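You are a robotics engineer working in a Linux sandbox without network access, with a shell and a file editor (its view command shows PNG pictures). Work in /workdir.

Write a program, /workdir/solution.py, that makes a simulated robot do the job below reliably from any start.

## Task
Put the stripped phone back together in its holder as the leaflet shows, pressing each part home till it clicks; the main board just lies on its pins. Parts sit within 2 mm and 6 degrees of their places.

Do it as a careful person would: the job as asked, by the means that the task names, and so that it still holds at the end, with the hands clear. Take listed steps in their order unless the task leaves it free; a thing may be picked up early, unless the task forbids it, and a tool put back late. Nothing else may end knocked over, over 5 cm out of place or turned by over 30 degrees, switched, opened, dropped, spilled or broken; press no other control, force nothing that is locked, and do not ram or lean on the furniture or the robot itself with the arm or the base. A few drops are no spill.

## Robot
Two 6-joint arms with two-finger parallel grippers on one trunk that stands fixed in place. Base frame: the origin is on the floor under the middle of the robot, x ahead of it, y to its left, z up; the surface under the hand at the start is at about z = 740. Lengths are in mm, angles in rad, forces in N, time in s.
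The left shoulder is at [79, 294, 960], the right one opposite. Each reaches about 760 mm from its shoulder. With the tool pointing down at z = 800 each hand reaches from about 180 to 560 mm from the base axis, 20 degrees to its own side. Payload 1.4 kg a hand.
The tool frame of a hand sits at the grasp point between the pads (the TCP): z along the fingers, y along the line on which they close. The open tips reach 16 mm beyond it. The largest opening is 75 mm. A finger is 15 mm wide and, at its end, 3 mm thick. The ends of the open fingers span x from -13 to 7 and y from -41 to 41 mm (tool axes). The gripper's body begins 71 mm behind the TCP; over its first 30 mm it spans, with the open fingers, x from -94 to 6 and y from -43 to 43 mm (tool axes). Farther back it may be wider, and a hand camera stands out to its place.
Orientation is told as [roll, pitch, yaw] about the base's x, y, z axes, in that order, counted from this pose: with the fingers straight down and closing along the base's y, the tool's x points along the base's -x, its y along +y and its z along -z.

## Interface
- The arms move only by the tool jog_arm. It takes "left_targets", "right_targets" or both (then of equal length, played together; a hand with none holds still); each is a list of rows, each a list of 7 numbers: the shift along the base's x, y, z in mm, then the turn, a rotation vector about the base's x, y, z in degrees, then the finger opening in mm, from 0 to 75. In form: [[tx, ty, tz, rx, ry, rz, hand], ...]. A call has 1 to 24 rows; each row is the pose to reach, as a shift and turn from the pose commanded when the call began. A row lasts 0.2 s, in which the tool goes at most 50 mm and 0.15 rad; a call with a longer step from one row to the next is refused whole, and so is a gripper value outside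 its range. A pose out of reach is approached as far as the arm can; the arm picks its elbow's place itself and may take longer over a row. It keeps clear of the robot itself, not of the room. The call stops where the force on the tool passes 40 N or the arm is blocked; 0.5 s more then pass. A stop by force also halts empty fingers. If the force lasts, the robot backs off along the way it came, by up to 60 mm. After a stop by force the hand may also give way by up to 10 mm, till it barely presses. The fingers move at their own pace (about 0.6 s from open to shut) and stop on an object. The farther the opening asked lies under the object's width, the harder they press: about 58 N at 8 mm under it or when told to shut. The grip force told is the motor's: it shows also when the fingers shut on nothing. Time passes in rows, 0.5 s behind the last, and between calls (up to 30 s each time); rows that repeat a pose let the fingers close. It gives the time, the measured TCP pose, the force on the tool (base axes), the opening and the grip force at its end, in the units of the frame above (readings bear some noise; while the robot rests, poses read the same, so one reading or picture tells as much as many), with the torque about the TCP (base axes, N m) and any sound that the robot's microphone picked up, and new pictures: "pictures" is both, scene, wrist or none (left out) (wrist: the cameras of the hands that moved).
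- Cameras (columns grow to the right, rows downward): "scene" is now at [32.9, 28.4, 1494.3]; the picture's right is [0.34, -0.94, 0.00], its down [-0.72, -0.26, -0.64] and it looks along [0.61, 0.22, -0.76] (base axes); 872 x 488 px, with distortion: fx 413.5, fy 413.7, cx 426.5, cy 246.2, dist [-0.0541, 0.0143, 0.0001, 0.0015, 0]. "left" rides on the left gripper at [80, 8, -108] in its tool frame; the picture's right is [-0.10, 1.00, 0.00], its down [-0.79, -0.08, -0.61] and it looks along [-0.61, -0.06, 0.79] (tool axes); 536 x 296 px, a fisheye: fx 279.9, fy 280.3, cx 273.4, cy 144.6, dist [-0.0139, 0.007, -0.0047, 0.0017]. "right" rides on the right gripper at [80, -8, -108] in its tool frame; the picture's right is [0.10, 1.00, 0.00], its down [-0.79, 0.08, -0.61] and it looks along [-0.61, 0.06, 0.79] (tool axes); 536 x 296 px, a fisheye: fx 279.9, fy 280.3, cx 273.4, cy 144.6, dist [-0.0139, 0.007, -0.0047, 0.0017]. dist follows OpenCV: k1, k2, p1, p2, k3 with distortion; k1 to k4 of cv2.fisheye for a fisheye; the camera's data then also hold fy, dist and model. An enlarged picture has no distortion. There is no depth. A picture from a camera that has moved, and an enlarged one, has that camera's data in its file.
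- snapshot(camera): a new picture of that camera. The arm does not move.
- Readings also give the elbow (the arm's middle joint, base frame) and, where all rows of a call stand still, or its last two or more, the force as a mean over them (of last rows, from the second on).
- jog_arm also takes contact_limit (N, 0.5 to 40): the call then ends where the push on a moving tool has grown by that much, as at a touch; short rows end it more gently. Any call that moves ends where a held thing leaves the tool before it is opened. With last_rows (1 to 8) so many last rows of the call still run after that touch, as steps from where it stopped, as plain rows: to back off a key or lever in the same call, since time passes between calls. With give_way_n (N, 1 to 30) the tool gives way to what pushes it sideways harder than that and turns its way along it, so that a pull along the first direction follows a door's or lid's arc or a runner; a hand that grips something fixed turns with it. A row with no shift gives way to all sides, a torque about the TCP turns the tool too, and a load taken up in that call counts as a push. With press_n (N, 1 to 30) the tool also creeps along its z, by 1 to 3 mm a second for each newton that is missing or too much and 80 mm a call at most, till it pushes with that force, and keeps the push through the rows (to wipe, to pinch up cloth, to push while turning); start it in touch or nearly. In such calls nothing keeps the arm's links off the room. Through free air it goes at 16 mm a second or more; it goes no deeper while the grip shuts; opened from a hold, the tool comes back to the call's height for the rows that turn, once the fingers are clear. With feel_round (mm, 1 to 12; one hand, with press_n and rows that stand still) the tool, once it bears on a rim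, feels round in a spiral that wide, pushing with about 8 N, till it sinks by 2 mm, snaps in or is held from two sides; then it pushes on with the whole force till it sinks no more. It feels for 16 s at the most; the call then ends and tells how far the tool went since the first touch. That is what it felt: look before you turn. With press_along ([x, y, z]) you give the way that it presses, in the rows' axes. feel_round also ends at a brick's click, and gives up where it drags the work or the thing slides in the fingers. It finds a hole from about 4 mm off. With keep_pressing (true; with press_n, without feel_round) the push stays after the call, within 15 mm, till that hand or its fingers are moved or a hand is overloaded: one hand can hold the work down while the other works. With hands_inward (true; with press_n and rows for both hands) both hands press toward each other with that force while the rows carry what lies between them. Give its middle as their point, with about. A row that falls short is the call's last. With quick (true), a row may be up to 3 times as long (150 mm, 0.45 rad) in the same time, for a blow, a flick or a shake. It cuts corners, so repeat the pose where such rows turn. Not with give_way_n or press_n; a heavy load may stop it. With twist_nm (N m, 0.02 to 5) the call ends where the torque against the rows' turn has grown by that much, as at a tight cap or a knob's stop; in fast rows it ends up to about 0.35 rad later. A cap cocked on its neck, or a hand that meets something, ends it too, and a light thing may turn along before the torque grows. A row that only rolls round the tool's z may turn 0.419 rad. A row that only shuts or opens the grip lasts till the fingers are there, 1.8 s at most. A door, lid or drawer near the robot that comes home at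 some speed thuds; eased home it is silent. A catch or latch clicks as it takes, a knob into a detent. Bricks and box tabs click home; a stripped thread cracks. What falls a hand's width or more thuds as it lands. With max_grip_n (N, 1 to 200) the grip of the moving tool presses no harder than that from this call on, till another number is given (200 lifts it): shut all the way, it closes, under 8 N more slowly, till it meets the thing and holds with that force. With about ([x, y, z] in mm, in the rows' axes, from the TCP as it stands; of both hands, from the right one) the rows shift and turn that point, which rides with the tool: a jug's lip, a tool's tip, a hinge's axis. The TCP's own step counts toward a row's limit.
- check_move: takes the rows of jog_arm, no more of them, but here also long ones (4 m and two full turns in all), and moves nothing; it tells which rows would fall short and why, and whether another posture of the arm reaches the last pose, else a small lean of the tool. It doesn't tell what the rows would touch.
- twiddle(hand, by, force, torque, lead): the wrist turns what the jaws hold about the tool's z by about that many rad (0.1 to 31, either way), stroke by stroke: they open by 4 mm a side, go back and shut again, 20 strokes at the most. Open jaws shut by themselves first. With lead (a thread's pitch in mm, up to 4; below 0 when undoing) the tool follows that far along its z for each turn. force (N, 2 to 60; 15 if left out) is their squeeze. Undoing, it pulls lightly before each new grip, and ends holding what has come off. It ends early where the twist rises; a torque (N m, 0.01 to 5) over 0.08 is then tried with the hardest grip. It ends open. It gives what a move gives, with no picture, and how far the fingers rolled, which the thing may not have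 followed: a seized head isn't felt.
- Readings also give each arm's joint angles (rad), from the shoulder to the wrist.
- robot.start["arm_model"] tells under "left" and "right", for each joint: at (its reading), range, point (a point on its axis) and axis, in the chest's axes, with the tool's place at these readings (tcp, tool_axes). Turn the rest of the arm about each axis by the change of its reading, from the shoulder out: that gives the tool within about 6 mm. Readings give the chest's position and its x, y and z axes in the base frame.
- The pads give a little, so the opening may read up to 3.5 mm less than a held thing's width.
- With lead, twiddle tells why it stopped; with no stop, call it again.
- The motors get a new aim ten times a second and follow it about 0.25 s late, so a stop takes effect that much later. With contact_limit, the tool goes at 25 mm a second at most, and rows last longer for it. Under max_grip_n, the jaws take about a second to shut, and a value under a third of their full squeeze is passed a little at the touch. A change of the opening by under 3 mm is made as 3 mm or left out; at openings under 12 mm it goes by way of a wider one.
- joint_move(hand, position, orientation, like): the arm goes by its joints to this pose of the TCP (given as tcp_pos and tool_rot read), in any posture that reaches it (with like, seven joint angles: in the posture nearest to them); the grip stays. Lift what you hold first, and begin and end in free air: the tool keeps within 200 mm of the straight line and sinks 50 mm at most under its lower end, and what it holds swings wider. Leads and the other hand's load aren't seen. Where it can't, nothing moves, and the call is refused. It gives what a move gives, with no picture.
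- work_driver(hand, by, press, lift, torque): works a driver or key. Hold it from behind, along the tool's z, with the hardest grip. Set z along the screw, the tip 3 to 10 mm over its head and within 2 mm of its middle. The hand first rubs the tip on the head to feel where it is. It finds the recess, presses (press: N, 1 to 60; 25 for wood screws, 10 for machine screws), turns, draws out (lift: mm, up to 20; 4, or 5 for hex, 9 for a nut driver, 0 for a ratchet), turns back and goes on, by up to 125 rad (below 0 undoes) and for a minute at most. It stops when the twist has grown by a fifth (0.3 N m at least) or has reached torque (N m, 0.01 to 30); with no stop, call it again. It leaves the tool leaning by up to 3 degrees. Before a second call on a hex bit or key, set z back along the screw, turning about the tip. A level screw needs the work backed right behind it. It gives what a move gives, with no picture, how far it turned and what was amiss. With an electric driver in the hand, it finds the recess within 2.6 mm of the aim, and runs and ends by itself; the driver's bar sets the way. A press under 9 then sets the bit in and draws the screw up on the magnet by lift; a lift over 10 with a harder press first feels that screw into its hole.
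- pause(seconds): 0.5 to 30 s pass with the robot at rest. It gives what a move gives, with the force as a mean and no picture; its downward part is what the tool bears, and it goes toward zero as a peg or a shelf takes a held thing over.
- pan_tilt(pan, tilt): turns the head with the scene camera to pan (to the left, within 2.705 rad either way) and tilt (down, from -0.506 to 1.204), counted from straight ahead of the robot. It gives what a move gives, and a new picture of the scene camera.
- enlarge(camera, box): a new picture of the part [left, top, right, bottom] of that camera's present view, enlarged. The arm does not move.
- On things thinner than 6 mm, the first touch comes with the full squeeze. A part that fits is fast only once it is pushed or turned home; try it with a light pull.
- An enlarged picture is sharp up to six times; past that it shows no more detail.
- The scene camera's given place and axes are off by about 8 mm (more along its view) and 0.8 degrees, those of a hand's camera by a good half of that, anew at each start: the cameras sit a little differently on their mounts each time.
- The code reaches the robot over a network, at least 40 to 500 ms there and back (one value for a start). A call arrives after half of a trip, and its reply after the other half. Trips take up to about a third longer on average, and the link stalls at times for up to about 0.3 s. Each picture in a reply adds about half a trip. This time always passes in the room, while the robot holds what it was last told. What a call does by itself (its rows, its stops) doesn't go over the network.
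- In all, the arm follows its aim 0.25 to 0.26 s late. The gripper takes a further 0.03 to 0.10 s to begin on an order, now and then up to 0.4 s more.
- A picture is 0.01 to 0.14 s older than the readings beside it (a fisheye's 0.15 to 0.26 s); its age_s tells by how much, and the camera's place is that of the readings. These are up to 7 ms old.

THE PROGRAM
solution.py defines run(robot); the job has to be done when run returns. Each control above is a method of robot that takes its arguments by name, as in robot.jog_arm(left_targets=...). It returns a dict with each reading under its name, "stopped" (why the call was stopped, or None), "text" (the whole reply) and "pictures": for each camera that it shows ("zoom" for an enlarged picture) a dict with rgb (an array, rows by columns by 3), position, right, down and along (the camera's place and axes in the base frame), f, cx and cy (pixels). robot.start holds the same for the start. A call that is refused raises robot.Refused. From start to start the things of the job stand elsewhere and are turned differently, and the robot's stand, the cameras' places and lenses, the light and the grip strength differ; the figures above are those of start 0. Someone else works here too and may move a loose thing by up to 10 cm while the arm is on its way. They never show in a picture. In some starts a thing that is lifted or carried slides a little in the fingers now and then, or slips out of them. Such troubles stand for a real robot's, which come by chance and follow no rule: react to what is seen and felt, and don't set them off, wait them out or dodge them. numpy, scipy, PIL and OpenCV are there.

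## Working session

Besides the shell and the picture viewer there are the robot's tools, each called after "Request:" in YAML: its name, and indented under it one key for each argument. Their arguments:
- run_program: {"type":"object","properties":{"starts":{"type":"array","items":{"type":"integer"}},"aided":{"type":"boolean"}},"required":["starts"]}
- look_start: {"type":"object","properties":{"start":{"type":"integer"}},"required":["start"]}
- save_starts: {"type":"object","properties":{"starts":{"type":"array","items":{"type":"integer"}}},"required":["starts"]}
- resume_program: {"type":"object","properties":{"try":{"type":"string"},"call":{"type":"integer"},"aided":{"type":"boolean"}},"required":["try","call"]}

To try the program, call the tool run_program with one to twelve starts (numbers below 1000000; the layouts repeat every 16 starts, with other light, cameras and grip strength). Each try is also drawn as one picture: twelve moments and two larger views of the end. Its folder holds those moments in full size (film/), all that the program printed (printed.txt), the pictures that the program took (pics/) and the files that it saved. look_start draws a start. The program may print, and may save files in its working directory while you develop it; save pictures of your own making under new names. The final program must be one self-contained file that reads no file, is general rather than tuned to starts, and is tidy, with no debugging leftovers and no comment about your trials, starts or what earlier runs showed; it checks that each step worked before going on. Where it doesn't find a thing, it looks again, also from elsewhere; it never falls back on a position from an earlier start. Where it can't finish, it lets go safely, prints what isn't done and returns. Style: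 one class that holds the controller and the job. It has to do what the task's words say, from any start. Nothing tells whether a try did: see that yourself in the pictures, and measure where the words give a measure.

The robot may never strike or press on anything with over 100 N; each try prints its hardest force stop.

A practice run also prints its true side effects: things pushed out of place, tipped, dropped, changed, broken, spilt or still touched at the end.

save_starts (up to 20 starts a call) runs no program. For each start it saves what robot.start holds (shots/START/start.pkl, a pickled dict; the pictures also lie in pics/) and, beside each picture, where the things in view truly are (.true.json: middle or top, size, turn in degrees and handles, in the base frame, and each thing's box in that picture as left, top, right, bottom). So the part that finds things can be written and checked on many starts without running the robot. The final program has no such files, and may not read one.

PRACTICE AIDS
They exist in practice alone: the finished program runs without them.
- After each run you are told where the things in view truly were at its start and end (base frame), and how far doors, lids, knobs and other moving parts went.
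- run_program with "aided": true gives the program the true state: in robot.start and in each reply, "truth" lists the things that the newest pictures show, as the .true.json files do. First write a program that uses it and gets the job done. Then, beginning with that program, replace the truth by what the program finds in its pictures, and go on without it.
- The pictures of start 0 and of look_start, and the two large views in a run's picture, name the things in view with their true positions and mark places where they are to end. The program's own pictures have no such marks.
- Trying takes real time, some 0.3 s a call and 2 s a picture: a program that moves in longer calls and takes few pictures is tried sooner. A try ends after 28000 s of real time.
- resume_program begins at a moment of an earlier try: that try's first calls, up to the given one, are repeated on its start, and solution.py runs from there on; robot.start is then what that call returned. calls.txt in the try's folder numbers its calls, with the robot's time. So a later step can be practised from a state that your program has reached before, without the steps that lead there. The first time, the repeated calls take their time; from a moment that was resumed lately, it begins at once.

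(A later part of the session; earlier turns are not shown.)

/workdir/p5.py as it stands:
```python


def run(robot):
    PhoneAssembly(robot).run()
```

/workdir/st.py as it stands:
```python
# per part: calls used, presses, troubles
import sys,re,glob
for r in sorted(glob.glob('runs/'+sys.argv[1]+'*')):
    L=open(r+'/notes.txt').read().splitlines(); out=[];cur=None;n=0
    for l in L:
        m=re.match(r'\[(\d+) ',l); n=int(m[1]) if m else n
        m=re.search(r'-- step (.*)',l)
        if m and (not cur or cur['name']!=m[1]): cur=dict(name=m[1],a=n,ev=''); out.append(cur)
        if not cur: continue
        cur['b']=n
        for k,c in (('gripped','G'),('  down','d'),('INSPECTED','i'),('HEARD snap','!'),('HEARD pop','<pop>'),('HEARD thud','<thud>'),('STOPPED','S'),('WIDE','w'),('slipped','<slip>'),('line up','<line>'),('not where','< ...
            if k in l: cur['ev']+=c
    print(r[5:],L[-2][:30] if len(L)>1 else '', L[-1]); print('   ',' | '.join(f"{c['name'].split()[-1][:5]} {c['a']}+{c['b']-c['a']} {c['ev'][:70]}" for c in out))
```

```bash
cd /workdir && ls && cat mk.sh && wc -l p?.py && python3 st.py 031
```

```text
an4.py
an4b.py
an5.py
an6.py
ba.py
ba2.py
ba2_poses.pkl
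ba_poses.pkl
bo.py
bv.py
cal1.py
cal2.py
cl.py
cl2.py
cs.py
db.pkl
db.py
db2.py
dev.py
devlib.py
dr.py
dt.py
dv.py
e1.py
e2.py
e3.py
e4.py
e5.py
ed.py
ev.sh
fg.py
fg2.py
fm.py
fm0.pkl
fm1.pkl
fm2.pkl
fm2.py
fm3.pkl
fm3.py
fm4.py
fm5.pkl
fm5.py
fv.py
geo.py
gs.py
he.py
hs.py
id1.pkl
id1.py
id2.py
id3.py
jl.py
jm.py
kin.py
lg.py
mk.sh
mount.pkl
mv.py
obs.pkl
obs5.pkl
off.py
ov.py
p1.py
p1_old.py
p1_v5.py
p1_v7.py
p1_v8.py
p2.py
p2_v5.py
p2_v6.py
p2_v7.py
p2_v8.py
p3.py
p4.py
p4_old.py
p4_v2.py
p4_v3.py
p4_v4.py
p4_v5.py
p4_v7.py
p4_v8.py
p5.py
pa.py
pg.py
pics
plot.py
pm0.py
pr.py
pu.py
reach.py
rf.py
runs
rx.py
ry.py
shots
sl.py
solution.py
sp.py
st.py
start0
t1.py
t2.py
t3.py
t4.py
t5.py
t6.py
t7.py
t8.py
t9.py
td.py
tpl0.txt
tpl1.txt
tpl2.txt
tpl3.txt
tpl4.txt
tpl5.txt
tr.py
ts.py
tx.py
view.py
vt.py
vt1.py
vt2.py
vt3.py
vt4.py
x0.py
x1.py
x2.py
x3.py
x4.py
x5.py
x6.py
#!/bin/sh
# mk.sh [experiment [run call]]: build solution.py; without argument the final program
if [ -n "$1" ]; then cat p1.py p2.py p3.py p4.py dev.py $1 > solution.py; else cat p1.py p2.py p3.py p4.py p5.py > solution.py; fi
if [ -n "$2" ]; then python3 -c "
import pickle,base64
c=pickle.load(open('runs/$2/log.pkl','rb'))['cks'][$3]
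s=open('solution.py').read().replace(\"CHECKPOINT = ''\",'CHECKPOINT = '+repr(base64.b64encode(c).decode())); open('solution.py','w').write(s)"; fi
python3 -c "import solution"
  305 p1.py
  253 p2.py
   54 p3.py
  883 p4.py
    4 p5.py
   21 pa.py
  100 pg.py
   17 pr.py
    7 pu.py
 1644 total
031_start66 Given up: the charging port do calls 334 zooms 107 sim 748.9 real 1120 cpu 268
    earpi 0+103 GFGdid! | camer 103+62 GFGdid! | port 165+169 GF<lost>F<lost>F<lost>F<lost>F<lost>F<lost>F<lost>F<lost>F<lost>F<lost
031_start67 Given up: the shield does not  calls 1026 zooms 118 sim 1823.1 real 2351 cpu 253
    earpi 0+102 GFGdid! | camer 102+109 GFGddddid! | port 211+62 GFGdid! | motor 273+58 GFGdid! | louds 331+59 GFGdid! | board 390+94 GFdGw<unclear>w<unclear>ddGdi | shiel 484+541 GFdG<square>dG<square>dG<square>dG<square>dG<square>dG<square>dG<squar
```

```bash
cd /workdir && cat p4.py
```

```text
# ------------------------------------------------------------------------------------------ the job

SAFE = 38.0
HOVER = 16.0
PROUD = 1.5
PRESSES = (12, 16, 19)
PARKED = np.array([-0.3, 0.05, 1.8, 1.25, 1.57, -0.3])
WOBBLE = variances(0.7, 0.7, 0.7, 0.004, 0.004, 0.004)
STEPS_FOR_A_PART = 40


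class Trouble(Exception):
    """A step has not worked."""


class PhoneAssembly:
    """Finds the parts, and puts them into the phone one by one.

    A Kalman filter holds the phone's place in the base frame and, for each arm, the offsets of its joints, of its
    camera, and what remains near its present posture. Every picture of a thing at a known height corrects it.
    """

    def __init__(self, robot):
        self.robot = robot
        self.reading = robot.start
        self.arms = [self.new_arm(name, 4 + 18 * k) for k, name in enumerate(("left", "right"))]
        self.frames = {name: np.array(picture["rgb"].shape[1::-1]) for name, picture in robot.start["pictures"].items()}
        self.pans = [0.0, 0.2, -0.2]
        self.state = np.zeros(40)
        self.spread = variances(12, 12, 12, 0.02, *np.repeat([0.035, 0.035, 0.8, 0.006, 0.7, 0.004] * 2, 3))
        self.landmark = None
        self.head_error = np.eye(4)
        self.adrift = True
        self.jolted = True
        self.bench = []
        self.places = {}
        self.vague = set()
        self.misses = []
        self.plan = None
        self.clicks = 0
        self.presses = 0
        self.popped = False
        self.done = []
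        self.phone = HOLDER.model

    def new_arm(self, name, first):
        model, picture = self.reading["arm_model"][name], self.reading["pictures"][name]
        zero, (low, high) = np.array(model["at"])[JOINTS], np.array(model["range"])[JOINTS].T
        return Record(name=name, side=1 if name == "right" else -1, zero=zero,
                      low=low + [0.12, 0.12, 0.35, 0.12, 0.12, 0.12], high=high - 0.12,
                      axes=np.array(model["axis"])[JOINTS], points=np.array(model["point"])[JOINTS],
                      tool=axes_at(model["tool_axes"], model["tcp"]),
                      chest=axes_at(self.reading["chest axes"], self.reading["chest position"]),
                      lens=Record(f=picture["f"], centre=np.array([picture["cx"], picture["cy"]])),
                      mount=inv(tool_read(self.reading, name)) @ camera_of(picture),
                      offsets=slice(first, first + 6), slack=slice(first + 6, first + 12),
                      local=slice(first + 12, first + 18),
                      command=zero, angles=zero, opening=min(75.0, self.reading[name + "_opening"]),
                      friction=FRICTION.copy(), calibrated=False, load=None)

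    # -- the whole job

    def run(self):
        try:
            for name in PARTS:
                self.assemble(name)
        except Trouble as trouble:
            print(f"Given up: {trouble}. Not fitted: {', '.join(name for name in PARTS if name not in self.done)}.")
        else:
            print("The phone is back together.")
        finally:
            self.stand_clear()

    def assemble(self, name):
        """Take the step that the state of things calls for, till the part is home."""
        self.clicks, self.presses, self.misses = 0, 0, []
        for step in itertools.count():
            if name in self.done and not self.popped:
                return
            if step == STEPS_FOR_A_PART:
                raise Trouble(f"the {name} does not go home")
            try:
                self.next_step(name)
            except (Trouble, LinAlgError) as trouble:
                print(f"With the {name}: {trouble}.")

    def next_step(self, name):
        untried = [arm for arm in self.arms if not arm.calibrated]
        if self.jolted:
            self.anchor()
        elif self.adrift:
            self.survey()
        elif untried:
            self.calibrate(untried[0])
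        elif self.plan and self.plan.arm.load:
            self.deliver(self.plan.arm)
        elif name in self.done:
            self.press_again(self.plan.arm)
        elif self.is_home(name):
            self.done.append(name)
            self.places.pop(name, None)
            self.phone = joined([(self.phone, np.eye(4)), (PARTS[name].model, PARTS[name].seat)])
        elif name not in self.places:
            self.find(name)
        elif self.worth_pressing(name):
            self.press_home(self.plan.arm, name)
        else:
            self.pick(name)

    def is_home(self, name):
        """Whether the part has clicked or, if it is one that does not, is seen to lie flat in its place."""
        if PARTS[name].clicks:
            return self.clicks > 0
        return self.in_guides(name) and self.astray(name, self.places[name])[1] < 1.2

    def worth_pressing(self, name):
        return self.in_guides(name) and self.presses < 3

    def stand_clear(self):
        """Lay down what is still held, and take the hands away."""
        for arm in self.arms * 2:
            try:
                if arm.load:
                    self.set_aside(arm)
                self.park(arm)
            except Trouble as trouble:
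                print(f"In standing clear: {trouble}.")

    # -- where things are

    def tool(self, arm, angles=None, change=0):
        state = self.state + change
        angles = arm.angles if angles is None else angles
        flange = forward(arm, angles + state[arm.offsets])[0]
        return inv(pose(*state[:4])) @ flange @ motion(state[arm.slack] + state[arm.local])

    def camera(self, arm, change=0):
        return self.tool(arm, change=change) @ arm.mount

    def offset(self, arm, held, goal):
        return twist_of(inv(goal) @ self.tool(arm) @ held)

    def angles_for(self, arm, tool):
        flange = pose(*self.state[:4]) @ tool @ inv(motion(self.state[arm.slack] + self.state[arm.local]))
        angles = backward(arm, flange)
        return None if angles is None else angles - self.state[arm.offsets]

    def nearest(self, arm, tool, room=0.13):
        """The angles for that pose, drawn toward the shoulder as far as is needed to reach it."""
        inward = (apply(inv(pose(*self.state[:4])) @ arm.chest, arm.points[0]) - tool[:3, 3]) * [1, 1, 0]
        for share in np.arange(0, 0.4, 0.02):
            angles = self.angles_for(arm, pose(*inward * share) @ tool)
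            if leeway(arm, angles) > room:
                return angles
        raise Trouble("the place is out of reach")

    def width(self, arm):
        return self.reading[arm.name + "_opening"]

    def lowest(self, arm, angles):
        """The height of the lowest point of the hand and of what it holds."""
        points = hand_points(self.width(arm))
        if arm.load:
            points = np.vstack([points, self.corners(arm.load.name, arm.load.place)])
        return apply(self.tool(arm, angles), points)[:, 2].min()

    def raised(self, arm, angles, height):
        """These angles with the shoulder raised till nothing is under that height."""
        for _ in range(3):
            angles = angles - SHOULDER * max(0, height - self.lowest(arm, angles)) / 540
        return angles

    def corners(self, name, place, margin=0):
        size = PARTS[name].size
        return apply(place, prism(rect(0, 0, *size[:2] + 2 * margin), 0, size[2]))

    def things(self, but=None):
        """The holder with what is fitted, and the loose parts, as (model, pose) pairs."""
        parts = [(PARTS[name].model, place) for name, place in self.places.items() if name != but]
        return [(self.phone, np.eye(4))] + parts

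    def clearance(self, points, but=None):
        return min(gap(model, apply(inv(place), points)) for model, place in self.things(but) + self.bench)

    def ground(self, name, place, margin=-2):
        """The height of the highest thing under a part at that place."""
        reach = PARTS[name].size[:2] / 2 + margin
        x, y = np.meshgrid(*(np.linspace(-side, side, 3 + int(side / 3)) for side in reach))
        above = apply(levelled(place, 100), np.c_[x.ravel(), y.ravel(), np.zeros(x.size)])
        return 100 - min(trace(model, apply(inv(there), above), np.tile(-there[2, :3], (x.size, 1)))[0].min()
                         for model, there in self.things(name) + self.bench)

    def astray(self, name, place):
        """How far the corners of a part at that place are from their seat: sideways, and in height."""
        seat = PARTS[name].seat
        if PARTS[name].turns != 1:
            pitch = 2 * np.pi / (PARTS[name].turns or 360)
            seat = seat @ pose(yaw=pitch * np.rint(yaw_of(place) / pitch))
        errors = np.abs(self.corners(name, place) - self.corners(name, seat))[:4]
        return errors[:, :2].max(), errors[:, 2].max()

    def in_guides(self, name):
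        if name not in self.places or name in self.vague:
            return False
        item, place = PARTS[name], self.places[name]
        aside, above = self.astray(name, place)
        return aside < 1.7 and above < item.mouth + 2.5 and (tilt_of(place) < 0.16 or not item.clicks)

    def settled(self, arm, name, place):
        """That pose, drawn along the line of sight toward the height at which a part stands in its guides, if it
        fits them better there: a picture tells the distance of a small part least well."""
        item, ray = PARTS[name], place[:3, 3] - self.camera(arm)[:3, 3]
        doubt = item.clicks * 40 / item.size.max() / norm(ray)
        slide = ray * np.clip((item.seat[2, 3] + PROUD - place[2, 3]) / ray[2], -doubt, doubt)
        return min((pose(*share * slide) @ place for share in (0, 0.5, 1)), key=lambda there: self.astray(name, there))

    def room_for(self, name, tool, width, least, most):
        """How much wider than a part the fingers may open at that pose, between these limits."""
        for spare in np.arange(least, most + 4):
            if self.clearance(apply(tool, hand_points(width + spare)), name) < 0.3:
                break
        return max(least, spare - 3)

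    # -- moving

    def play(self, arm, path, opening=None, **options):
        """Command these joint angles, one set to a row, with rows between where they lie far apart."""
        arm.opening = arm.opening if opening is None else float(np.clip(opening, 0, 75))
        path = list(np.clip(path, arm.low - 0.06, arm.high + 0.06))
        path = [angles for start, end in zip([arm.command, *path], path)
                for angles in self.steps(arm, start, end, 3 if options.get("quick") else 1)]
        for first in range(0, len(path), 24):
            start, stretch = forward(arm, arm.command)[0], path[first:first + 24]
            rows = [[*shift_and_turn(start, forward(arm, angles)[0]) * np.repeat([1, 180 / np.pi], 3), arm.opening]
                    for angles in stretch]
            self.order("jog_arm", **{arm.name + "_targets": np.array(rows).tolist()}, **options)
            arm.command = stretch[-1]
            halted = self.reading["stopped"] or "out of reach" in self.reading["text"]
            if halted:
                self.jolted = True
                for each in self.arms:
                    each.command = each.angles
            if arm.load and self.width(arm) < arm.load.width - 4:
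                self.lose(arm.load.name, self.tool(arm) @ arm.load.place)
                arm.load = None
                raise Trouble("it has slipped out of the fingers")
            if halted:
                raise Trouble(f"the {arm.name} arm was stopped")

    def anchor(self):
        """Lift the hands free and command the poses that they have: after a stop it is not known from where
        the rows count."""
        self.jolted = False
        for arm in self.arms:
            self.lift(arm, HOVER)
            arm.command, arm.friction = arm.angles, FRICTION.copy()
            self.order("joint_move", hand=arm.name, position=self.reading[arm.name + "_tcp_pos"],
                       orientation=self.reading[arm.name + "_tool_rot"], like=self.reading[arm.name + "_joint angles"])

    def order(self, control, **arguments):
        try:
            self.take(getattr(self.robot, control)(**arguments))
        except self.robot.Refused as refusal:
            raise Trouble(f"a move was refused ({refusal})") from refusal

    def take(self, reading):
        """Take in new readings; what was learned about a posture fades as the arm leaves it."""
        self.reading = reading
        heard = str(reading.get("heard"))
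        clicks = self.clicks + heard.count("snap") - heard.count("pop")
        self.clicks, self.popped = max(clicks, 0), self.popped or clicks < 0
        for arm in self.arms:
            angles = backward(arm, tool_read(reading, arm.name), self.joints(arm))
            angles = self.joints(arm) if angles is None else angles
            kept = np.exp(-norm(angles - arm.angles) / 0.3)
            self.state[arm.local] *= kept
            self.spread[arm.local] *= kept
            self.spread[:, arm.local] *= kept
            self.spread[arm.local, arm.local] += (1 - kept ** 2) * WOBBLE
            arm.angles = angles

    def joints(self, arm):
        return np.array(self.reading[arm.name + "_joint angles"])[JOINTS]

    def steps(self, arm, start, end, pace=1):
        move = shift_and_turn(forward(arm, start)[0], forward(arm, end)[0])
        size = max(norm(move[:3]) / 40, norm(move[3:]) / 0.125, np.abs(end - start).max() / 0.125)
        return ramp(start, end, int(size / pace) + 1)

    def move(self, arm, *corners, opening=None):
        """Go through these sets of angles, and in the end as much farther as friction holds the joints back."""
        corners = [arm.command, *corners]
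        path = [angles for start, end in zip(corners, corners[1:]) if norm(end - start) > 1e-3
                for angles in self.steps(arm, start, end)]
        goal, way = corners[-1], np.zeros(6)
        for angles in [arm.angles, *path]:
            way = np.where(np.abs(goal - angles) > 0.012, np.sign(goal - angles), way)
        beyond = goal + SLIDING_SHARE * way * arm.friction[(way > 0).astype(int), np.arange(6)]
        self.play(arm, path + [beyond] * 2 + [goal], opening)

    def travel(self, arm, goal, opening=None):
        """Go to these angles over everything on the mat, with the other arm out of the way."""
        for other in self.arms:
            if other is not arm and goal is not PARKED:
                self.park(other)
        way = [arm.command, *self.steps(arm, arm.command, goal)]
        if self.bench:
            way = [self.raised(arm, angles, SAFE) for angles in way]
        self.move(arm, *way, goal, opening=opening)

    def park(self, arm):
        if norm(arm.command - PARKED) > 0.01:
            self.travel(arm, PARKED)

    def lift(self, arm, height):
        """Raise the shoulder till the hand and its load are really that high."""
        for more in (10, 18, 26):
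            if self.lowest(arm, arm.angles) < height:
                self.move(arm, self.raised(arm, arm.angles, height + more))
< truncated lines 322-614 >
...    load.taken = place
        load.place = place

    def look_over(self, arm, name):
        """Look at a part's seat, and at the part if it is in the fingers."""
        points = self.corners(name, PARTS[name].seat, 20)
        if arm.load:
            points = np.vstack([points, self.corners(name, self.tool(arm) @ arm.load.place, 3)])
        view = self.look(arm, points, 230)
        self.observe_holder(arm, view)
        if arm.load:
            self.check_load(arm, view)
        return view

    def inspect(self, arm, name):
        """See how a part lies at its seat."""
        self.vague.add(name)
        self.play(arm, [arm.angles], max(arm.opening, 60))
        view, place = self.look_over(arm, name), self.places[name]
        own = variances(0.8, 0.8, 1.2, 0.05, 0.05, 0.035 if PARTS[name].turns else 1e-3)
        found = self.observe(arm, view, name, levelled(place, PARTS[name].seat[2, 3] + 1), own, 7 * own, needed=0.5)
        if found is None:
            raise Trouble("it is not to be seen in its seat")
        self.vague.remove(name)
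        self.places[name] = self.settled(arm, name, found)

    def calibrate(self, arm):
        """Find how the hand's camera sits from the fingers, and the joints' offsets from views of the holder."""
        self.travel(arm, self.nearest(arm, fingers_at((arm.side * 170, -85, 50), arm.side * -1.0, -0.4, 0)), 66)
        view = self.look(arm, apply(self.tool(arm), [[6, -48, 20], [6, 48, 20], [-40, 0, -22]]))
        result = fit(view, lambda place: finger_outline(view, self.width(arm), place), inv(arm.mount),
                     carried(variances(4, 4, 6, 0.008, 0.008, 0.008), arm.mount))
        if result.share < 0.8:
            raise Trouble("the fingers are not to be seen")
        arm.mount = inv(result.place)
        for number, (y, z, turn, lean) in enumerate([(-35, 60, -1.2, -0.5), (-35, 45, 0.4, 0.3), (10, 30, 0, 0.55)]):
            self.travel(arm, self.nearest(arm, fingers_at((0, y, z), arm.side * turn, lean, 0)), 75)
            view = self.look(arm, stack(rect(0, 0, 70, 150), 0))
            if number == 0:
                holder = self.camera(arm) @ search(view, HOLDER, inv(self.camera(arm)), (50, 50), 0.14)[0][1]
                self.absorb(arm, inv(holder) @ self.tool(arm))
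            self.observe_holder(arm, view)
        self.head_error = pose(*self.state[:4]) @ inv(self.landmark)
        arm.calibrated = True

    def absorb(self, arm, tool):
        """Move the state, without making it surer, so that the tool has about that pose."""
        for _ in range(3):
            error, slope = slopes(lambda change: twist_of(inv(tool) @ self.tool(arm, change=change)), 40)
            own = variances(1, 1, 10, 0.05, 0.05, 0.05)
            self.state = self.state - self.spread @ slope.T @ solve(slope @ self.spread @ slope.T + own, error)

    # -- planning

    def grasps(self, name):
        """The ways to hold a part, the best first: a hand that leans back a little sees and grips best.
        Where the part has been sought in vain, another side is preferred."""
        item, found, failed = PARTS[name], [], self.plan if len(self.misses) > 1 else None
        turns = np.radians(np.arange(0, 360, 90 if item.turns else 15))
        for lean, arm, turn in itertools.product(np.radians(np.arange(-34, 45, 4)), self.arms, turns):
            width = item.size[int(abs(np.sin(turn)) > 0.5)]
            frame = pose(z=item.size[2], yaw=turn) @ pose(y=-item.back)
            in_vain = failed is not None and arm is failed.arm and np.cos(turn - failed.turn) > 0.7
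            if width < 66:
                found.append(Record(arm=arm, turn=turn, lean=lean, width=width, frame=frame,
                                    tool=frame @ fingers_at((0, 0, 0), 0, lean, item.grip),
                                    cost=1.3 * abs(lean + 0.25) - 0.3 + 0.6 * in_vain))
        return sorted(found, key=lambda grasp: grasp.cost)

    def strain(self, name, grasp, place, spare=3.5):
        """What it costs to be near the end of the arm's reach, and near other things, with the part at that place."""
        room = leeway(grasp.arm, self.angles_for(grasp.arm, place @ grasp.tool))
        if room < 0.02:
            return np.inf
        clear = self.clearance(apply(place @ grasp.tool, hand_points(grasp.width + spare)), name)
        return 250 * max(0, 0.14 - room) ** 2 + 2.5 * max(0, 0.8 - clear)

    def best_way(self, name, grasps, start, goal):
        """The cheapest plan to take the part from a place to a goal."""
        turns, best = PARTS[name].turns or 12, Record(total=np.inf)
        for grasp in grasps:
            if grasp.cost >= best.total:
                break
            cost = grasp.cost + self.strain(name, grasp, goal @ pose(z=PARTS[name].mouth / 2))
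            for number in sorted(range(turns), key=lambda number: min(number, turns - number)):
                place = start @ pose(yaw=2 * np.pi * number / turns)
                total = cost + self.strain(name, grasp, place, 6) if cost < best.total else np.inf
                if total < best.total:
                    best = Record(**vars(grasp), start=place, goal=goal, total=total)
        return best

    def make_plan(self, name):
        """How to take a part to its seat, or else to a free place on the mat where it lies better."""
        seat, start, grasps = PARTS[name].seat, self.places[name], self.grasps(name)
        direct = self.best_way(name, grasps, start, seat)
        if direct.total < 1.6:
            return direct
        taking = [grasp for grasp in grasps if self.strain(name, grasp, start, 6) < 4]
        putting = [grasp for grasp in grasps if self.strain(name, grasp, seat @ pose(z=PARTS[name].mouth / 2)) < 4]
        options = [(direct.total, direct)]
        for stop in self.free_places(name, start):
            first = self.best_way(name, taking, start, stop)
            if first.total < np.inf:
                second = min(self.best_way(name, putting, stop, seat).total, 6 + 3 * abs(yaw_of(stop)))
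                options.append((0.5 + max(first.total, 0) + max(second, 0) + abs(yaw_of(stop)) / 4, first))
        total, plan = min(options, key=lambda option: option[0])
        if total == np.inf:
            self.lose(name, start)
            raise Trouble("it is out of reach")
        return plan

    def outdated(self, name, plan):
        """Whether the part lies too differently from what a plan took for granted."""
        place = self.places[name]
        return (np.abs(self.corners(name, place) - self.corners(name, plan.start)).max() > 12
                or self.strain(name, plan, place, 6) > self.strain(name, plan, plan.start, 6) + 4)

    def free_places(self, name, near):
        """For each way round, the two free places for a part on the mat that lie nearest to a pose."""
        mat = self.bench[0][1]
        spots = [mat @ pose(x, y, MAT) for x in range(-220, 221, 20) for y in range(-80, 61, 20)]
        spots = sorted((spot for spot in spots if abs(spot[0, 3]) > 70), key=lambda spot: apart(spot, near))
        for yaw in np.radians(np.arange(-180, 180, 20)):
            turned = (pose(*spot[:3, 3], yaw) for spot in spots[:40])
            yield from itertools.islice((place for place in turned if self.ground(name, place, 7) < MAT + 1), 2)

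    # -- the steps

    def pick(self, name):
        plan = self.plan = self.make_plan(name)
        arm, item, place = plan.arm, PARTS[name], plan.start
        spare = min(self.room_for(name, place @ plan.tool, plan.width, 6, 26), 75 - plan.width)
        height = self.corners(name, place)[:, 2].max() + (24 if name in self.vague else 14)
        self.places[name] = place
        self.hover(arm, place @ plan.tool, height, plan.width + spare)
        place = self.places[name] = self.spot(arm, name)
        if self.worth_pressing(name) or self.outdated(name, plan):
            return
        held, goal = inv(plan.tool) @ plan.frame, place @ plan.frame
        across = 0.4 if spare > 12 else 0.7
        self.line_up(arm, held, goal, [across, 0.5, 0.05, 12, 10, 10], 0.9, above=12)
        grounded = self.clearance(apply(pose(z=-1) @ place @ plan.tool, hand_points(self.width(arm))), name) < 0
        if spare < 16 or grounded:
            self.line_up(arm, held, goal, [across, 0.5, 0.4, 10, 10, 10], 0.7, above=item.grip + 3)
        if grounded:
            self.touch_down(arm, held, goal, shake=False)
            self.relax(arm)
        else:
            self.line_up(arm, held, goal, [across, 0.5, 0.9, 10, 10, 10], 0.5)
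        self.close_on(arm, name)
        taken = held @ inv(motion(self.offset(arm, held, goal) * [0, 1, 1, 1, 0, 0])) @ inv(plan.frame)
        spread = variances(0.25, 0.6, 0.6, 0.04, 0.02, 0.01 if item.turns else 1e-3)
        slide = variances(0.3, 2.5, 2, 0.25, 0.13, 0.03 if item.turns else 1e-3)
        arm.load = Record(name=name, taken=taken, place=taken, width=self.width(arm), origin=self.places.pop(name),
                          spread=carried(spread, plan.frame), slide=carried(slide, plan.frame), goal=plan.goal, tries=0)
        self.presses, self.misses = 0, []

    def close_on(self, arm, name):
        """Shut the fingers slowly, so that the part stays level, and then firmly."""
        self.play(arm, [arm.command] * 10, 0, max_grip_n=3)
        self.play(arm, [arm.command] * 3, 0, max_grip_n=22)
        if not -2.5 < self.width(arm) - self.plan.width < 1.5:
            self.set_fingers(arm, max(self.width(arm), self.plan.width) + 6)
            self.lift(arm, self.corners(name, self.places[name])[:, 2].max() + 5)
            raise Trouble("the fingers did not take it squarely")

    def deliver(self, arm):
        """Take the part to its goal; if that fails again and again, lay it down to take it anew."""
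        load = arm.load
        load.tries += 1
        if load.tries > 2:
            self.set_aside(arm)
        elif load.goal is not PARTS[load.name].seat:
            self.set_down(arm, load.goal)
        else:
            self.insert(arm, load.name)
            self.release(arm)
            if not self.clicks:
                self.inspect(arm, load.name)

    def set_aside(self, arm):
        """Lay the part on the mat near where it was taken, best turned as it belongs."""
        load = arm.load
        self.set_down(arm, min(self.free_places(load.name, load.origin), default=load.origin,
                               key=lambda place: self.strain(load.name, self.plan, place, 8) + abs(yaw_of(place))))

    def set_down(self, arm, place):
        name, held = arm.load.name, inv(self.plan.tool)
        held[:3, 3] = arm.load.place[:3, 3]
        self.hover(arm, place @ inv(held), place[2, 3] + HOVER)
        with suppress(Trouble):
            self.line_up(arm, held, place, [0.4, 0.4, 0.1, 15, 15, 5], 1.0, above=6)
        if arm.load:
            self.touch_down(arm, held, place, shake=False)
            self.release(arm)
            self.places[name] = levelled(self.places[name], place[2, 3])

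    def insert(self, arm, name):
        """Line the part up over its seat and lower it, till it is seen to stand in its guides."""
        item = PARTS[name]
        mouth, reach = item.seat @ pose(z=item.mouth), item.size[:2] / 2
        weights = [1, 1, 0.12, max(reach[1], 14), reach[0], norm(reach) if item.turns else 2]
        self.hover(arm, mouth @ self.plan.tool, item.seat[2, 3] + HOVER)
        self.look_over(arm, name)
        self.line_up(arm, arm.load.place, mouth, weights, 0.7, above=6)
        for allowed in (1.0, 1.2, 1.5, 1.9):
            self.look_over(arm, name)
            self.line_up(arm, arm.load.place, mouth, weights, 0.25, above=5)
            self.touch_down(arm, arm.load.place, item.seat)
            self.look_over(arm, name)
            place = self.settled(arm, name, self.tool(arm) @ arm.load.place)
            if self.clicks or self.astray(name, place)[0] < allowed * max(1, item.mouth / 2.7):
                return
            self.lift(arm, mouth[2, 3] + 2)
        raise Trouble("it does not find its guides")

    def release(self, arm):
        self.relax(arm)
        name, place = arm.load.name, self.tool(arm) @ arm.load.place
        self.places[name], arm.load = place, None
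        self.vague.add(name)
        self.set_fingers(arm, self.width(arm) + self.room_for(name, self.tool(arm), self.width(arm), 4.2, 14))
        self.lift(arm, self.corners(name, place)[:, 2].max() + 5)
        self.unsettle(arm)

    def press_home(self, arm, name):
        """Press the part till it clicks; one that does not click is only touched, to make it settle."""
        self.presses += 1
        self.vague.add(name)
        self.press(arm, name, PRESSES if PARTS[name].clicks else (4,))
        if not self.clicks:
            self.inspect(arm, name)

    def press_again(self, arm):
        """A fitted part has popped out of its seat: press them again, the nearest first, till one clicks."""
        self.clicks = 0
        for name in sorted(self.done, key=lambda name: apart(PARTS[name].seat, PARTS[self.done[-1]].seat)):
            if PARTS[name].clicks and not self.clicks:
                self.press(arm, name, PRESSES[:2])
        self.popped = False
        if not self.clicks:
            raise Trouble("a part was heard to pop, but none clicks again")

    def press(self, arm, name, forces):
        """Press on the part's top with the fingertips, which lean forward so that they bear on nothing else."""
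        item = PARTS[name]
        top = item.seat @ pose(z=item.size[2] + 1)
        tools = [fingers_at((0, 0, 0), turn, lean, 0.01) for turn in (self.plan.turn, 0)
                 for lean in np.arange(max(self.plan.lean, 0.07), 0.85, 0.07)]
        held = inv(max(tools, key=lambda tool: min(0.05, leeway(arm, self.angles_for(arm, top @ tool)))))
        offset = self.offset(arm, held, top)
        if norm(offset[:2]) > 20 or norm(offset[3:]) > 0.17:
            self.hover(arm, top @ inv(held), top[2, 3] + 12, 60)
            self.look_over(arm, name)
        self.set_fingers(arm, 12 if item.size.max() >= 18 else 4)
        self.line_up(arm, held, top, [1, 1, 0.1, 5, 5, 2], 0.7, above=7)
        self.touch_down(arm, held, top, shake=False)
        if norm(self.offset(arm, held, top)[:2]) < 0.3 * item.size[:2].min():
            self.push(arm, held, forces)
        self.lift(arm, top[2, 3] + 5)

    def push(self, arm, held, forces):
        """Bear on a pose in the hand harder and harder, till something clicks."""
        rest, (tool, jacobian) = arm.command, forward(arm, arm.angles)
        give = jacobian.T @ np.r_[0, 0, -1, np.cross(tool[:3, :3] @ held[:3, 3], [0, 0, -1])] / STIFFNESS
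        for force in forces:
            if not self.clicks:
                self.play(arm, ramp(arm.command, rest + force * give, 3) + [rest + force * give] * 2)
        self.play(arm, ramp(arm.command, rest, 2) + [arm.angles])
        self.unsettle(arm)
```

```bash
cd /workdir && sed -n 318,618p p4.py
```

```text
        """Raise the shoulder till the hand and its load are really that high."""
        for more in (10, 18, 26):
            if self.lowest(arm, arm.angles) < height:
                self.move(arm, self.raised(arm, arm.angles, height + more))

    def strained(self, arm):
        return np.abs((arm.command - arm.angles) / FRICTION.mean(0)).max() > 0.15

    def relax(self, arm):
        """Take the strain off the joints, so that their play rests in its middle."""
        if self.strained(arm):
            self.play(arm, [arm.angles])

    def nudge(self, arm, step):
        """Turn joints by small steps with a pulse that just overcomes their friction, and learn how great that is."""
        rest, before, way = arm.angles, self.joints(arm), np.sign(step)
        kind = (way > 0).astype(int), np.arange(6)
        self.play(arm, [rest + way * arm.friction[kind] + step / PULSE_SHARE, rest], quick=True)
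        gone = (self.joints(arm) - before) * way
        short = np.where(gone < 0.0015, np.abs(step) + 0.001, np.abs(step) - gone) * np.abs(way)
        arm.friction[kind] = np.clip(arm.friction[kind] + 0.8 * np.clip(short, -0.007, 0.007),
                                     0.5 * FRICTION[kind], 2 * FRICTION[kind])

    def line_up(self, arm, held, goal, weights, tolerance, above=0.0):
        """Nudge a pose in the hand to a goal, or so far above it that lowering the shoulder takes it there.
        The weights say what each part of the error counts. It ends where no nudge promises to gain the tolerance."""
        known = arm.friction.copy()
        for attempt in range(24):
            error, slope = slopes(lambda change: twist_of(inv(goal) @ self.tool(arm, arm.angles + change) @ held), 6)
            mix = np.eye(6)
            if above:
                mix[:, 2] -= slope[:, 1] / slope[2, 1] * (np.arange(6) != 2)
            mix *= np.array(weights)[:, None]
            error, slope = mix @ error - [0, 0, weights[2] * above, 0, 0, 0], mix @ slope
            left, step = min(self.corrections(arm, error, slope), key=lambda option: option[0])
            if error @ error - left > (tolerance * (1 + attempt / 6)) ** 2:
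                if np.abs(step).max() > 0.03:
                    self.move(arm, arm.angles + step * np.where(SHOULDER & (step > 0), 0.6, 1))
                else:
                    self.nudge(arm, step * np.where(SHOULDER & (step > 0), 0.8, 1))
            elif norm(error) > 2.5 + tolerance:
                break
            elif self.strained(arm):
                self.relax(arm)
            else:
                # So many nudges mean an obstacle, which tells nothing about the friction.
                arm.friction = known if attempt > 12 else arm.friction
                return
        self.jolted = True
        raise Trouble("the hand does not line up")

    def corrections(self, arm, error, slope):
        """For each choice of joints: the squared error to be expected after their best step, and that step."""
        least, most = np.minimum(arm.low - arm.angles, 0), np.maximum(arm.high - arm.angles, 0)
        for chosen in map(np.array, itertools.product([False, True], repeat=6)):
            step, free = np.zeros(6), chosen.copy()
            for _ in range(2):
                share = slope[:, free]
                rest = error + slope @ (step * ~free)
                step[free] = -solve(share.T @ share + 60 * np.eye(free.sum()), share.T @ rest)
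                free &= (least < step) & (step < most)
                step = np.clip(step, least, most)
            yield norm(error + slope @ step) ** 2 + 0.4 * norm(slope * SCATTER * chosen) ** 2, step

    def hover(self, arm, tool, height, opening=None):
        """Come to rest over a pose of the tool, with only the shoulder raised."""
        self.travel(arm, self.raised(arm, self.nearest(arm, tool, 0), height), opening)

    def touch_down(self, arm, held, goal, shake=True):
        """Lower the shoulder alone till the hand bears lightly, and shake the friction out of the wrist."""
        aim = arm.angles + SHOULDER * (arm.friction[1, 1] + 0.006 + self.offset(arm, held, goal)[2] / 500)
        ways = [[1, 0, 0, 1, 1, 1], [-1, 0, 0, 1, -1, -1], [1, 0, 0, -1, 1, -1], [-1, 0, 0, -1, -1, 1]]
        shaking = list(aim + arm.friction.mean(0) * [0.8, 0, 0, 1, 1, 1] * ways) if shake else []
        self.play(arm, ramp(arm.angles, aim, 5) + [aim] * 2 + shaking + [aim])
        self.unsettle(arm)

    def unsettle(self, arm):
        """A push bends the arm by more than its readings tell, and may shift the holder."""
        self.spread[arm.local, arm.local] += 2 * WOBBLE
        self.spread[:4, :4] += variances(0.4, 0.4, 0, 0.003)

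    def set_fingers(self, arm, opening):
        self.play(arm, [arm.command] * 3, opening)

    # -- looking

    def enlarge(self, camera, middle, width, height):
        limit = self.frames[camera]
        size = np.minimum([width, height], limit)
        corner = np.clip(middle - size / 2, 0, limit - size)
        reply = self.robot.enlarge(camera=camera, box=[int(value) for value in (*corner, *corner + size)])
        return view_of(reply["pictures"]["zoom"])

    def look(self, arm, points, widest=200):
        """An enlarged picture of these points from a hand's camera."""
        self.relax(arm)
        seen = apply(inv(self.camera(arm)), points)
        aside = norm(seen[:, :2], axis=1, keepdims=True)
        spots = seen[:, :2] / aside * np.arctan2(aside, seen[:, 2:]) * arm.lens.f + arm.lens.centre
        size = np.clip(np.ptp(spots, axis=0).max(), 90, widest)
        return self.enlarge(arm.name, (spots.min(0) + spots.max(0)) / 2, size, size)

    def scene_of(self, arm, but=None):
        """What a hand's camera sees besides a part, or without a name besides the holder, in that camera's axes."""
        back = inv(self.camera(arm))
        tool = back @ self.tool(arm)
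        things = self.things(but) + self.bench if but else self.things()[1:]
        scene = [(model, back @ place) for model, place in things]
        if arm.load and arm.load.name != but:
            scene.append((PARTS[arm.load.name].model, tool @ arm.load.place))
        return scene + hand_scene(tool, self.width(arm))

    def match(self, view, name, others, guess, *priors):
        """Fit a part, or without a name the holder; a later, wider prior counts where it fits clearly better."""
        model, best = PARTS[name].model if name else self.phone, Record(share=-1, count=1)
        for prior in priors:
            if best.share < 0.85:
                result = fit(view, lambda place: outline(view, model, place, others), guess, prior)
                if result.share > best.share + 0.1 and result.share * result.count >= best.share * best.count:
                    best = result
        return best

    def observe(self, arm, view, name, place, *owns, needed=0.6):
        """Fit a thing near a place that is known to within one of its own covariances.
        Corrects the filter, and gives the pose in the phone's axes; None if it is not there."""
        def mismatch(change, seen):
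            return twist_of(inv(seen) @ inv(self.camera(arm, change)) @ place)

        guess = inv(self.camera(arm)) @ place
        slope = slopes(lambda change: mismatch(change, guess), 40)[1]
        priors = [slope @ self.spread @ slope.T + own for own in owns]
        result = self.match(view, name, self.scene_of(arm, name), guess, *priors)
        if result.share < needed:
            return None
        gain = self.spread @ slope.T @ inv(result.prior)
        change = np.zeros(40)
        for _ in range(4):
            change = gain @ (slope @ change - mismatch(change, result.place))
        self.state = self.state + change
        self.spread = self.spread - gain @ (result.prior - result.spread) @ gain.T
        return self.camera(arm) @ result.place

    def observe_holder(self, arm, view):
        for looseness in (0, 1):
            self.spread[:4, :4] += looseness * variances(2.5, 2.5, 0, 0.02)
            if self.observe(arm, view, None, np.eye(4), 1e-6 * np.eye(6), needed=0.5) is not None:
                return
        self.adrift = True
        raise Trouble("the holder is not where it was")

    def overview(self):
        """A picture of the mat from the head, with the holder's pose in it."""
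        for arm in self.arms:
            self.park(arm)
        self.order("pan_tilt", pan=self.pans[0], tilt=0.97)
        view = view_of(self.reading["pictures"]["scene"])
        holder = search(view, HOLDER, inv(view.given) @ pose(500, 0, 740 - MAT), (220, 320))[0][1]
        view = self.close_up(holder, 640)
        result = self.match(view, None, [], holder, variances(4, 4, 14, 0.015, 0.015, 0.06))
        if result.share < 0.55:
            self.pans.append(self.pans.pop(0))
            raise Trouble("the holder is not to be seen")
        return view, result.place

    def close_up(self, place, width):
        """An enlarged picture from the head, about that wide at a pose in its camera's axes."""
        view = view_of(self.reading["pictures"]["scene"])
        return self.enlarge("scene", project(view, place[:3, 3]), *np.array([1, 0.56]) * width * view.f / place[2, 3])

    def sharpened(self, view, holder):
        return mosaic(view, [self.close_up(holder @ pose(x, 0, STAND), 380) for x in (-135, 135)])

    def survey(self):
        """Find the holder with the scene camera: the first time with all parts, later to follow where it went."""
        view, holder = self.overview()
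        self.landmark = pose(*(view.given @ holder)[:3, 3], yaw_of(view.given @ holder))
        if not self.bench:
            self.state[:4] = *self.landmark[:3, 3], yaw_of(self.landmark)
            self.take_stock(self.sharpened(view, holder), holder)
        shift = levelled(inv(pose(*self.state[:4])) @ self.head_error @ self.landmark, 0)
        if norm(twist_of(shift) * [1, 1, 0, 0, 0, 80]) > 4:
            moved = pose(*self.state[:4]) @ shift
            self.state[:4] = *moved[:3, 3], yaw_of(moved)
            self.spread[:4, :4] += variances(2, 2, 0, 0.015)
            self.bench = [(model, inv(shift) @ place) for model, place in self.bench]
            self.places = {name: place if self.in_guides(name) else inv(shift) @ place
                           for name, place in self.places.items()}
        self.adrift = False
        return view, holder

    def take_stock(self, view, holder):
        """Find the parts, the plainest to see first: the cover lies on the mat, the others on small stands."""
        self.bench = [(BENCH, np.eye(4))]
        levels = {name: MAT if name == "back cover" else STAND for name in PARTS}
        options = [(score, name, inv(holder) @ place) for name, item in PARTS.items()
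                   for score, place in search(view, item, holder @ pose(z=levels[name]), (290, 150), count=8)]
        for _, name, place in sorted(options, key=lambda option: -option[0]):
            if name not in self.places and self.ground(name, place) < MAT + 1:
                self.places[name] = place
                if levels[name] == STAND:
                    stand = prism(rect(0, 0, *0.8 * PARTS[name].size[:2]), MAT - STAND, 0)
                    self.bench.append((build((stand, "mat"), shade=0), place))

    def lose(self, name, place):
        """A part is gone from that place."""
        self.places.pop(name, None)
        self.misses.append(place)

    def find(self, name):
        """Seek a part all over the bench, and note the likeliest place: near where it was, and not yet tried."""
        view, holder = self.survey()
        view, item = self.sharpened(view, holder), PARTS[name]
        scene = [(model, holder @ place) for model, place in self.things() + self.bench[:1]]
        options = [(0.45, levelled(last, self.ground(name, last))) for last in self.misses[:1]]
        for score, place in search(view, item, holder @ pose(z=STAND), (310, 170), count=10):
            place = self.rested(name, inv(holder) @ place, inv(holder)[:3, 3])
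            way = apart(place, self.misses[0]) if self.misses else 0
            options.append((score + 0.6 * evidence(view, item.model, holder @ place, scene) - way / 1500, place))
        tries = [sum(apart(place, miss) < 10 for miss in self.misses[1:]) for _, place in options]
        self.places[name] = options[np.argmax([score - 0.25 * tried for (score, _), tried in zip(options, tries)])][1]
        self.vague.add(name)
        if any(tries):
            self.pans.append(self.pans.pop(0))

    def rested(self, name, place, eye):
        """That pose, moved along the line of sight from above till it lies on something."""
        ray = (place[:3, 3] - eye) / (place[2, 3] - eye[2])
        for z in np.arange(10, MAT - 8, -2):
            there = pose(*ray * (z - place[2, 3])) @ place
            if self.ground(name, there) > z - 1:
                break
        return levelled(there, z)

    def spot(self, arm, name):
        """Measure where a part lies with a hand's camera; if it is not just where it was thought, seek it nearby."""
        item, place = PARTS[name], self.places[name]
        if name not in self.vague:
            turn, tilted = 0.04 if item.turns else 1e-3, tilt_of(place) > 0.03
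            own = variances(2, 2, 1, 0.05, 0.05, turn) if tilted else variances(2, 2, 0.2, 0.004, 0.004, turn)
            found = self.observe(arm, self.look(arm, self.corners(name, place, 8)), name, place, own, needed=0.76)
            if found is not None:
                return found
        view, camera = self.look(arm, self.corners(name, place, 30)), self.camera(arm)
        guesses = search(view, item, inv(camera) @ levelled(place, place[2, 3]), (35, 35), count=3)
        best = self.likeliest(arm, view, name, [inv(camera) @ place] + [guess for _, guess in guesses])
        self.vague.discard(name)
        if best.worth > max(0.6, 0.8 - 0.07 * len(self.misses)):
            found = self.observe(arm, view, name, camera @ best.place, self.loosely(name, best.place, 6))
            if found is not None:
                ground = self.ground(name, found)
                return levelled(found, ground) if tilt_of(found) < 0.1 and abs(found[2, 3] - ground) < 2 else found
        self.lose(name, place)
        raise Trouble("it is not where it was")

    def likeliest(self, arm, view, name, guesses):
        """The best fit of a part near any of these guesses; if it is not a good one, the part may lie aslant."""
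        item, scene = PARTS[name], self.scene_of(arm, name)

        def tried(guess):
            result = self.match(view, name, scene, guess, self.loosely(name, guess, 6))
            explained = evidence(view, item.model, result.place, scene)
            result.worth = result.share * min(1, result.count / 45) + 0.5 * explained
            return result

        results = sorted(map(tried, guesses), key=lambda result: -result.worth)
        if results[0].share < 0.88:
            top = pose(z=item.size[2])
            turns = [(0.5, 0, 0), (-0.5, 0, 0), (0, 0.5, 0), (0, -0.5, 0), (0, 0, 1.57), (0, 0, 3.14), (0, 0, -1.57)]
            results += [tried(results[0].place @ top @ motion([0, 0, 0, *turn]) @ inv(top)) for turn in turns]
        return max(results, key=lambda result: result.worth)

    def loosely(self, name, seen, along):
        """The covariance of a part that may lie aslant, and that much nearer to the camera or farther."""
        ray = inv(seen)[:3, 3] / norm(seen[:3, 3])
        spread = variances(1.5, 1.5, 1.5, 0.15, 0.15, 0.08 if PARTS[name].turns else 1e-3)
        spread[:3, :3] += along ** 2 * np.outer(ray, ray)
        return spread

    def seen_in_hand(self, arm, view):
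        load = arm.load
        result = self.match(view, load.name, self.scene_of(arm, load.name), inv(arm.mount) @ load.taken,
                            load.spread, load.spread + load.slide)
        if result.share < 0.4:
            raise Trouble("it is not clear how it sits in the fingers")
        return arm.mount @ result.place

    def check_load(self, arm, view):
        """Measure how the part sits in the fingers; if it seems to have slid, look again before another background."""
        load, place = arm.load, self.seen_in_hand(arm, view)
        if differ(load.place, place, load.spread):
            self.lift(arm, self.lowest(arm, arm.angles) + 3)
            view = self.look(arm, self.corners(load.name, self.tool(arm) @ place, 10))
            first, place = place, self.seen_in_hand(arm, view)
            if differ(load.place, place, load.spread):
                if differ(first, place, load.spread):
                    raise Trouble("it is not clear how it sits in the fingers")
                load.taken = place
        load.place = place

    def look_over(self, arm, name):
        """Look at a part's seat, and at the part if it is in the fingers."""
```

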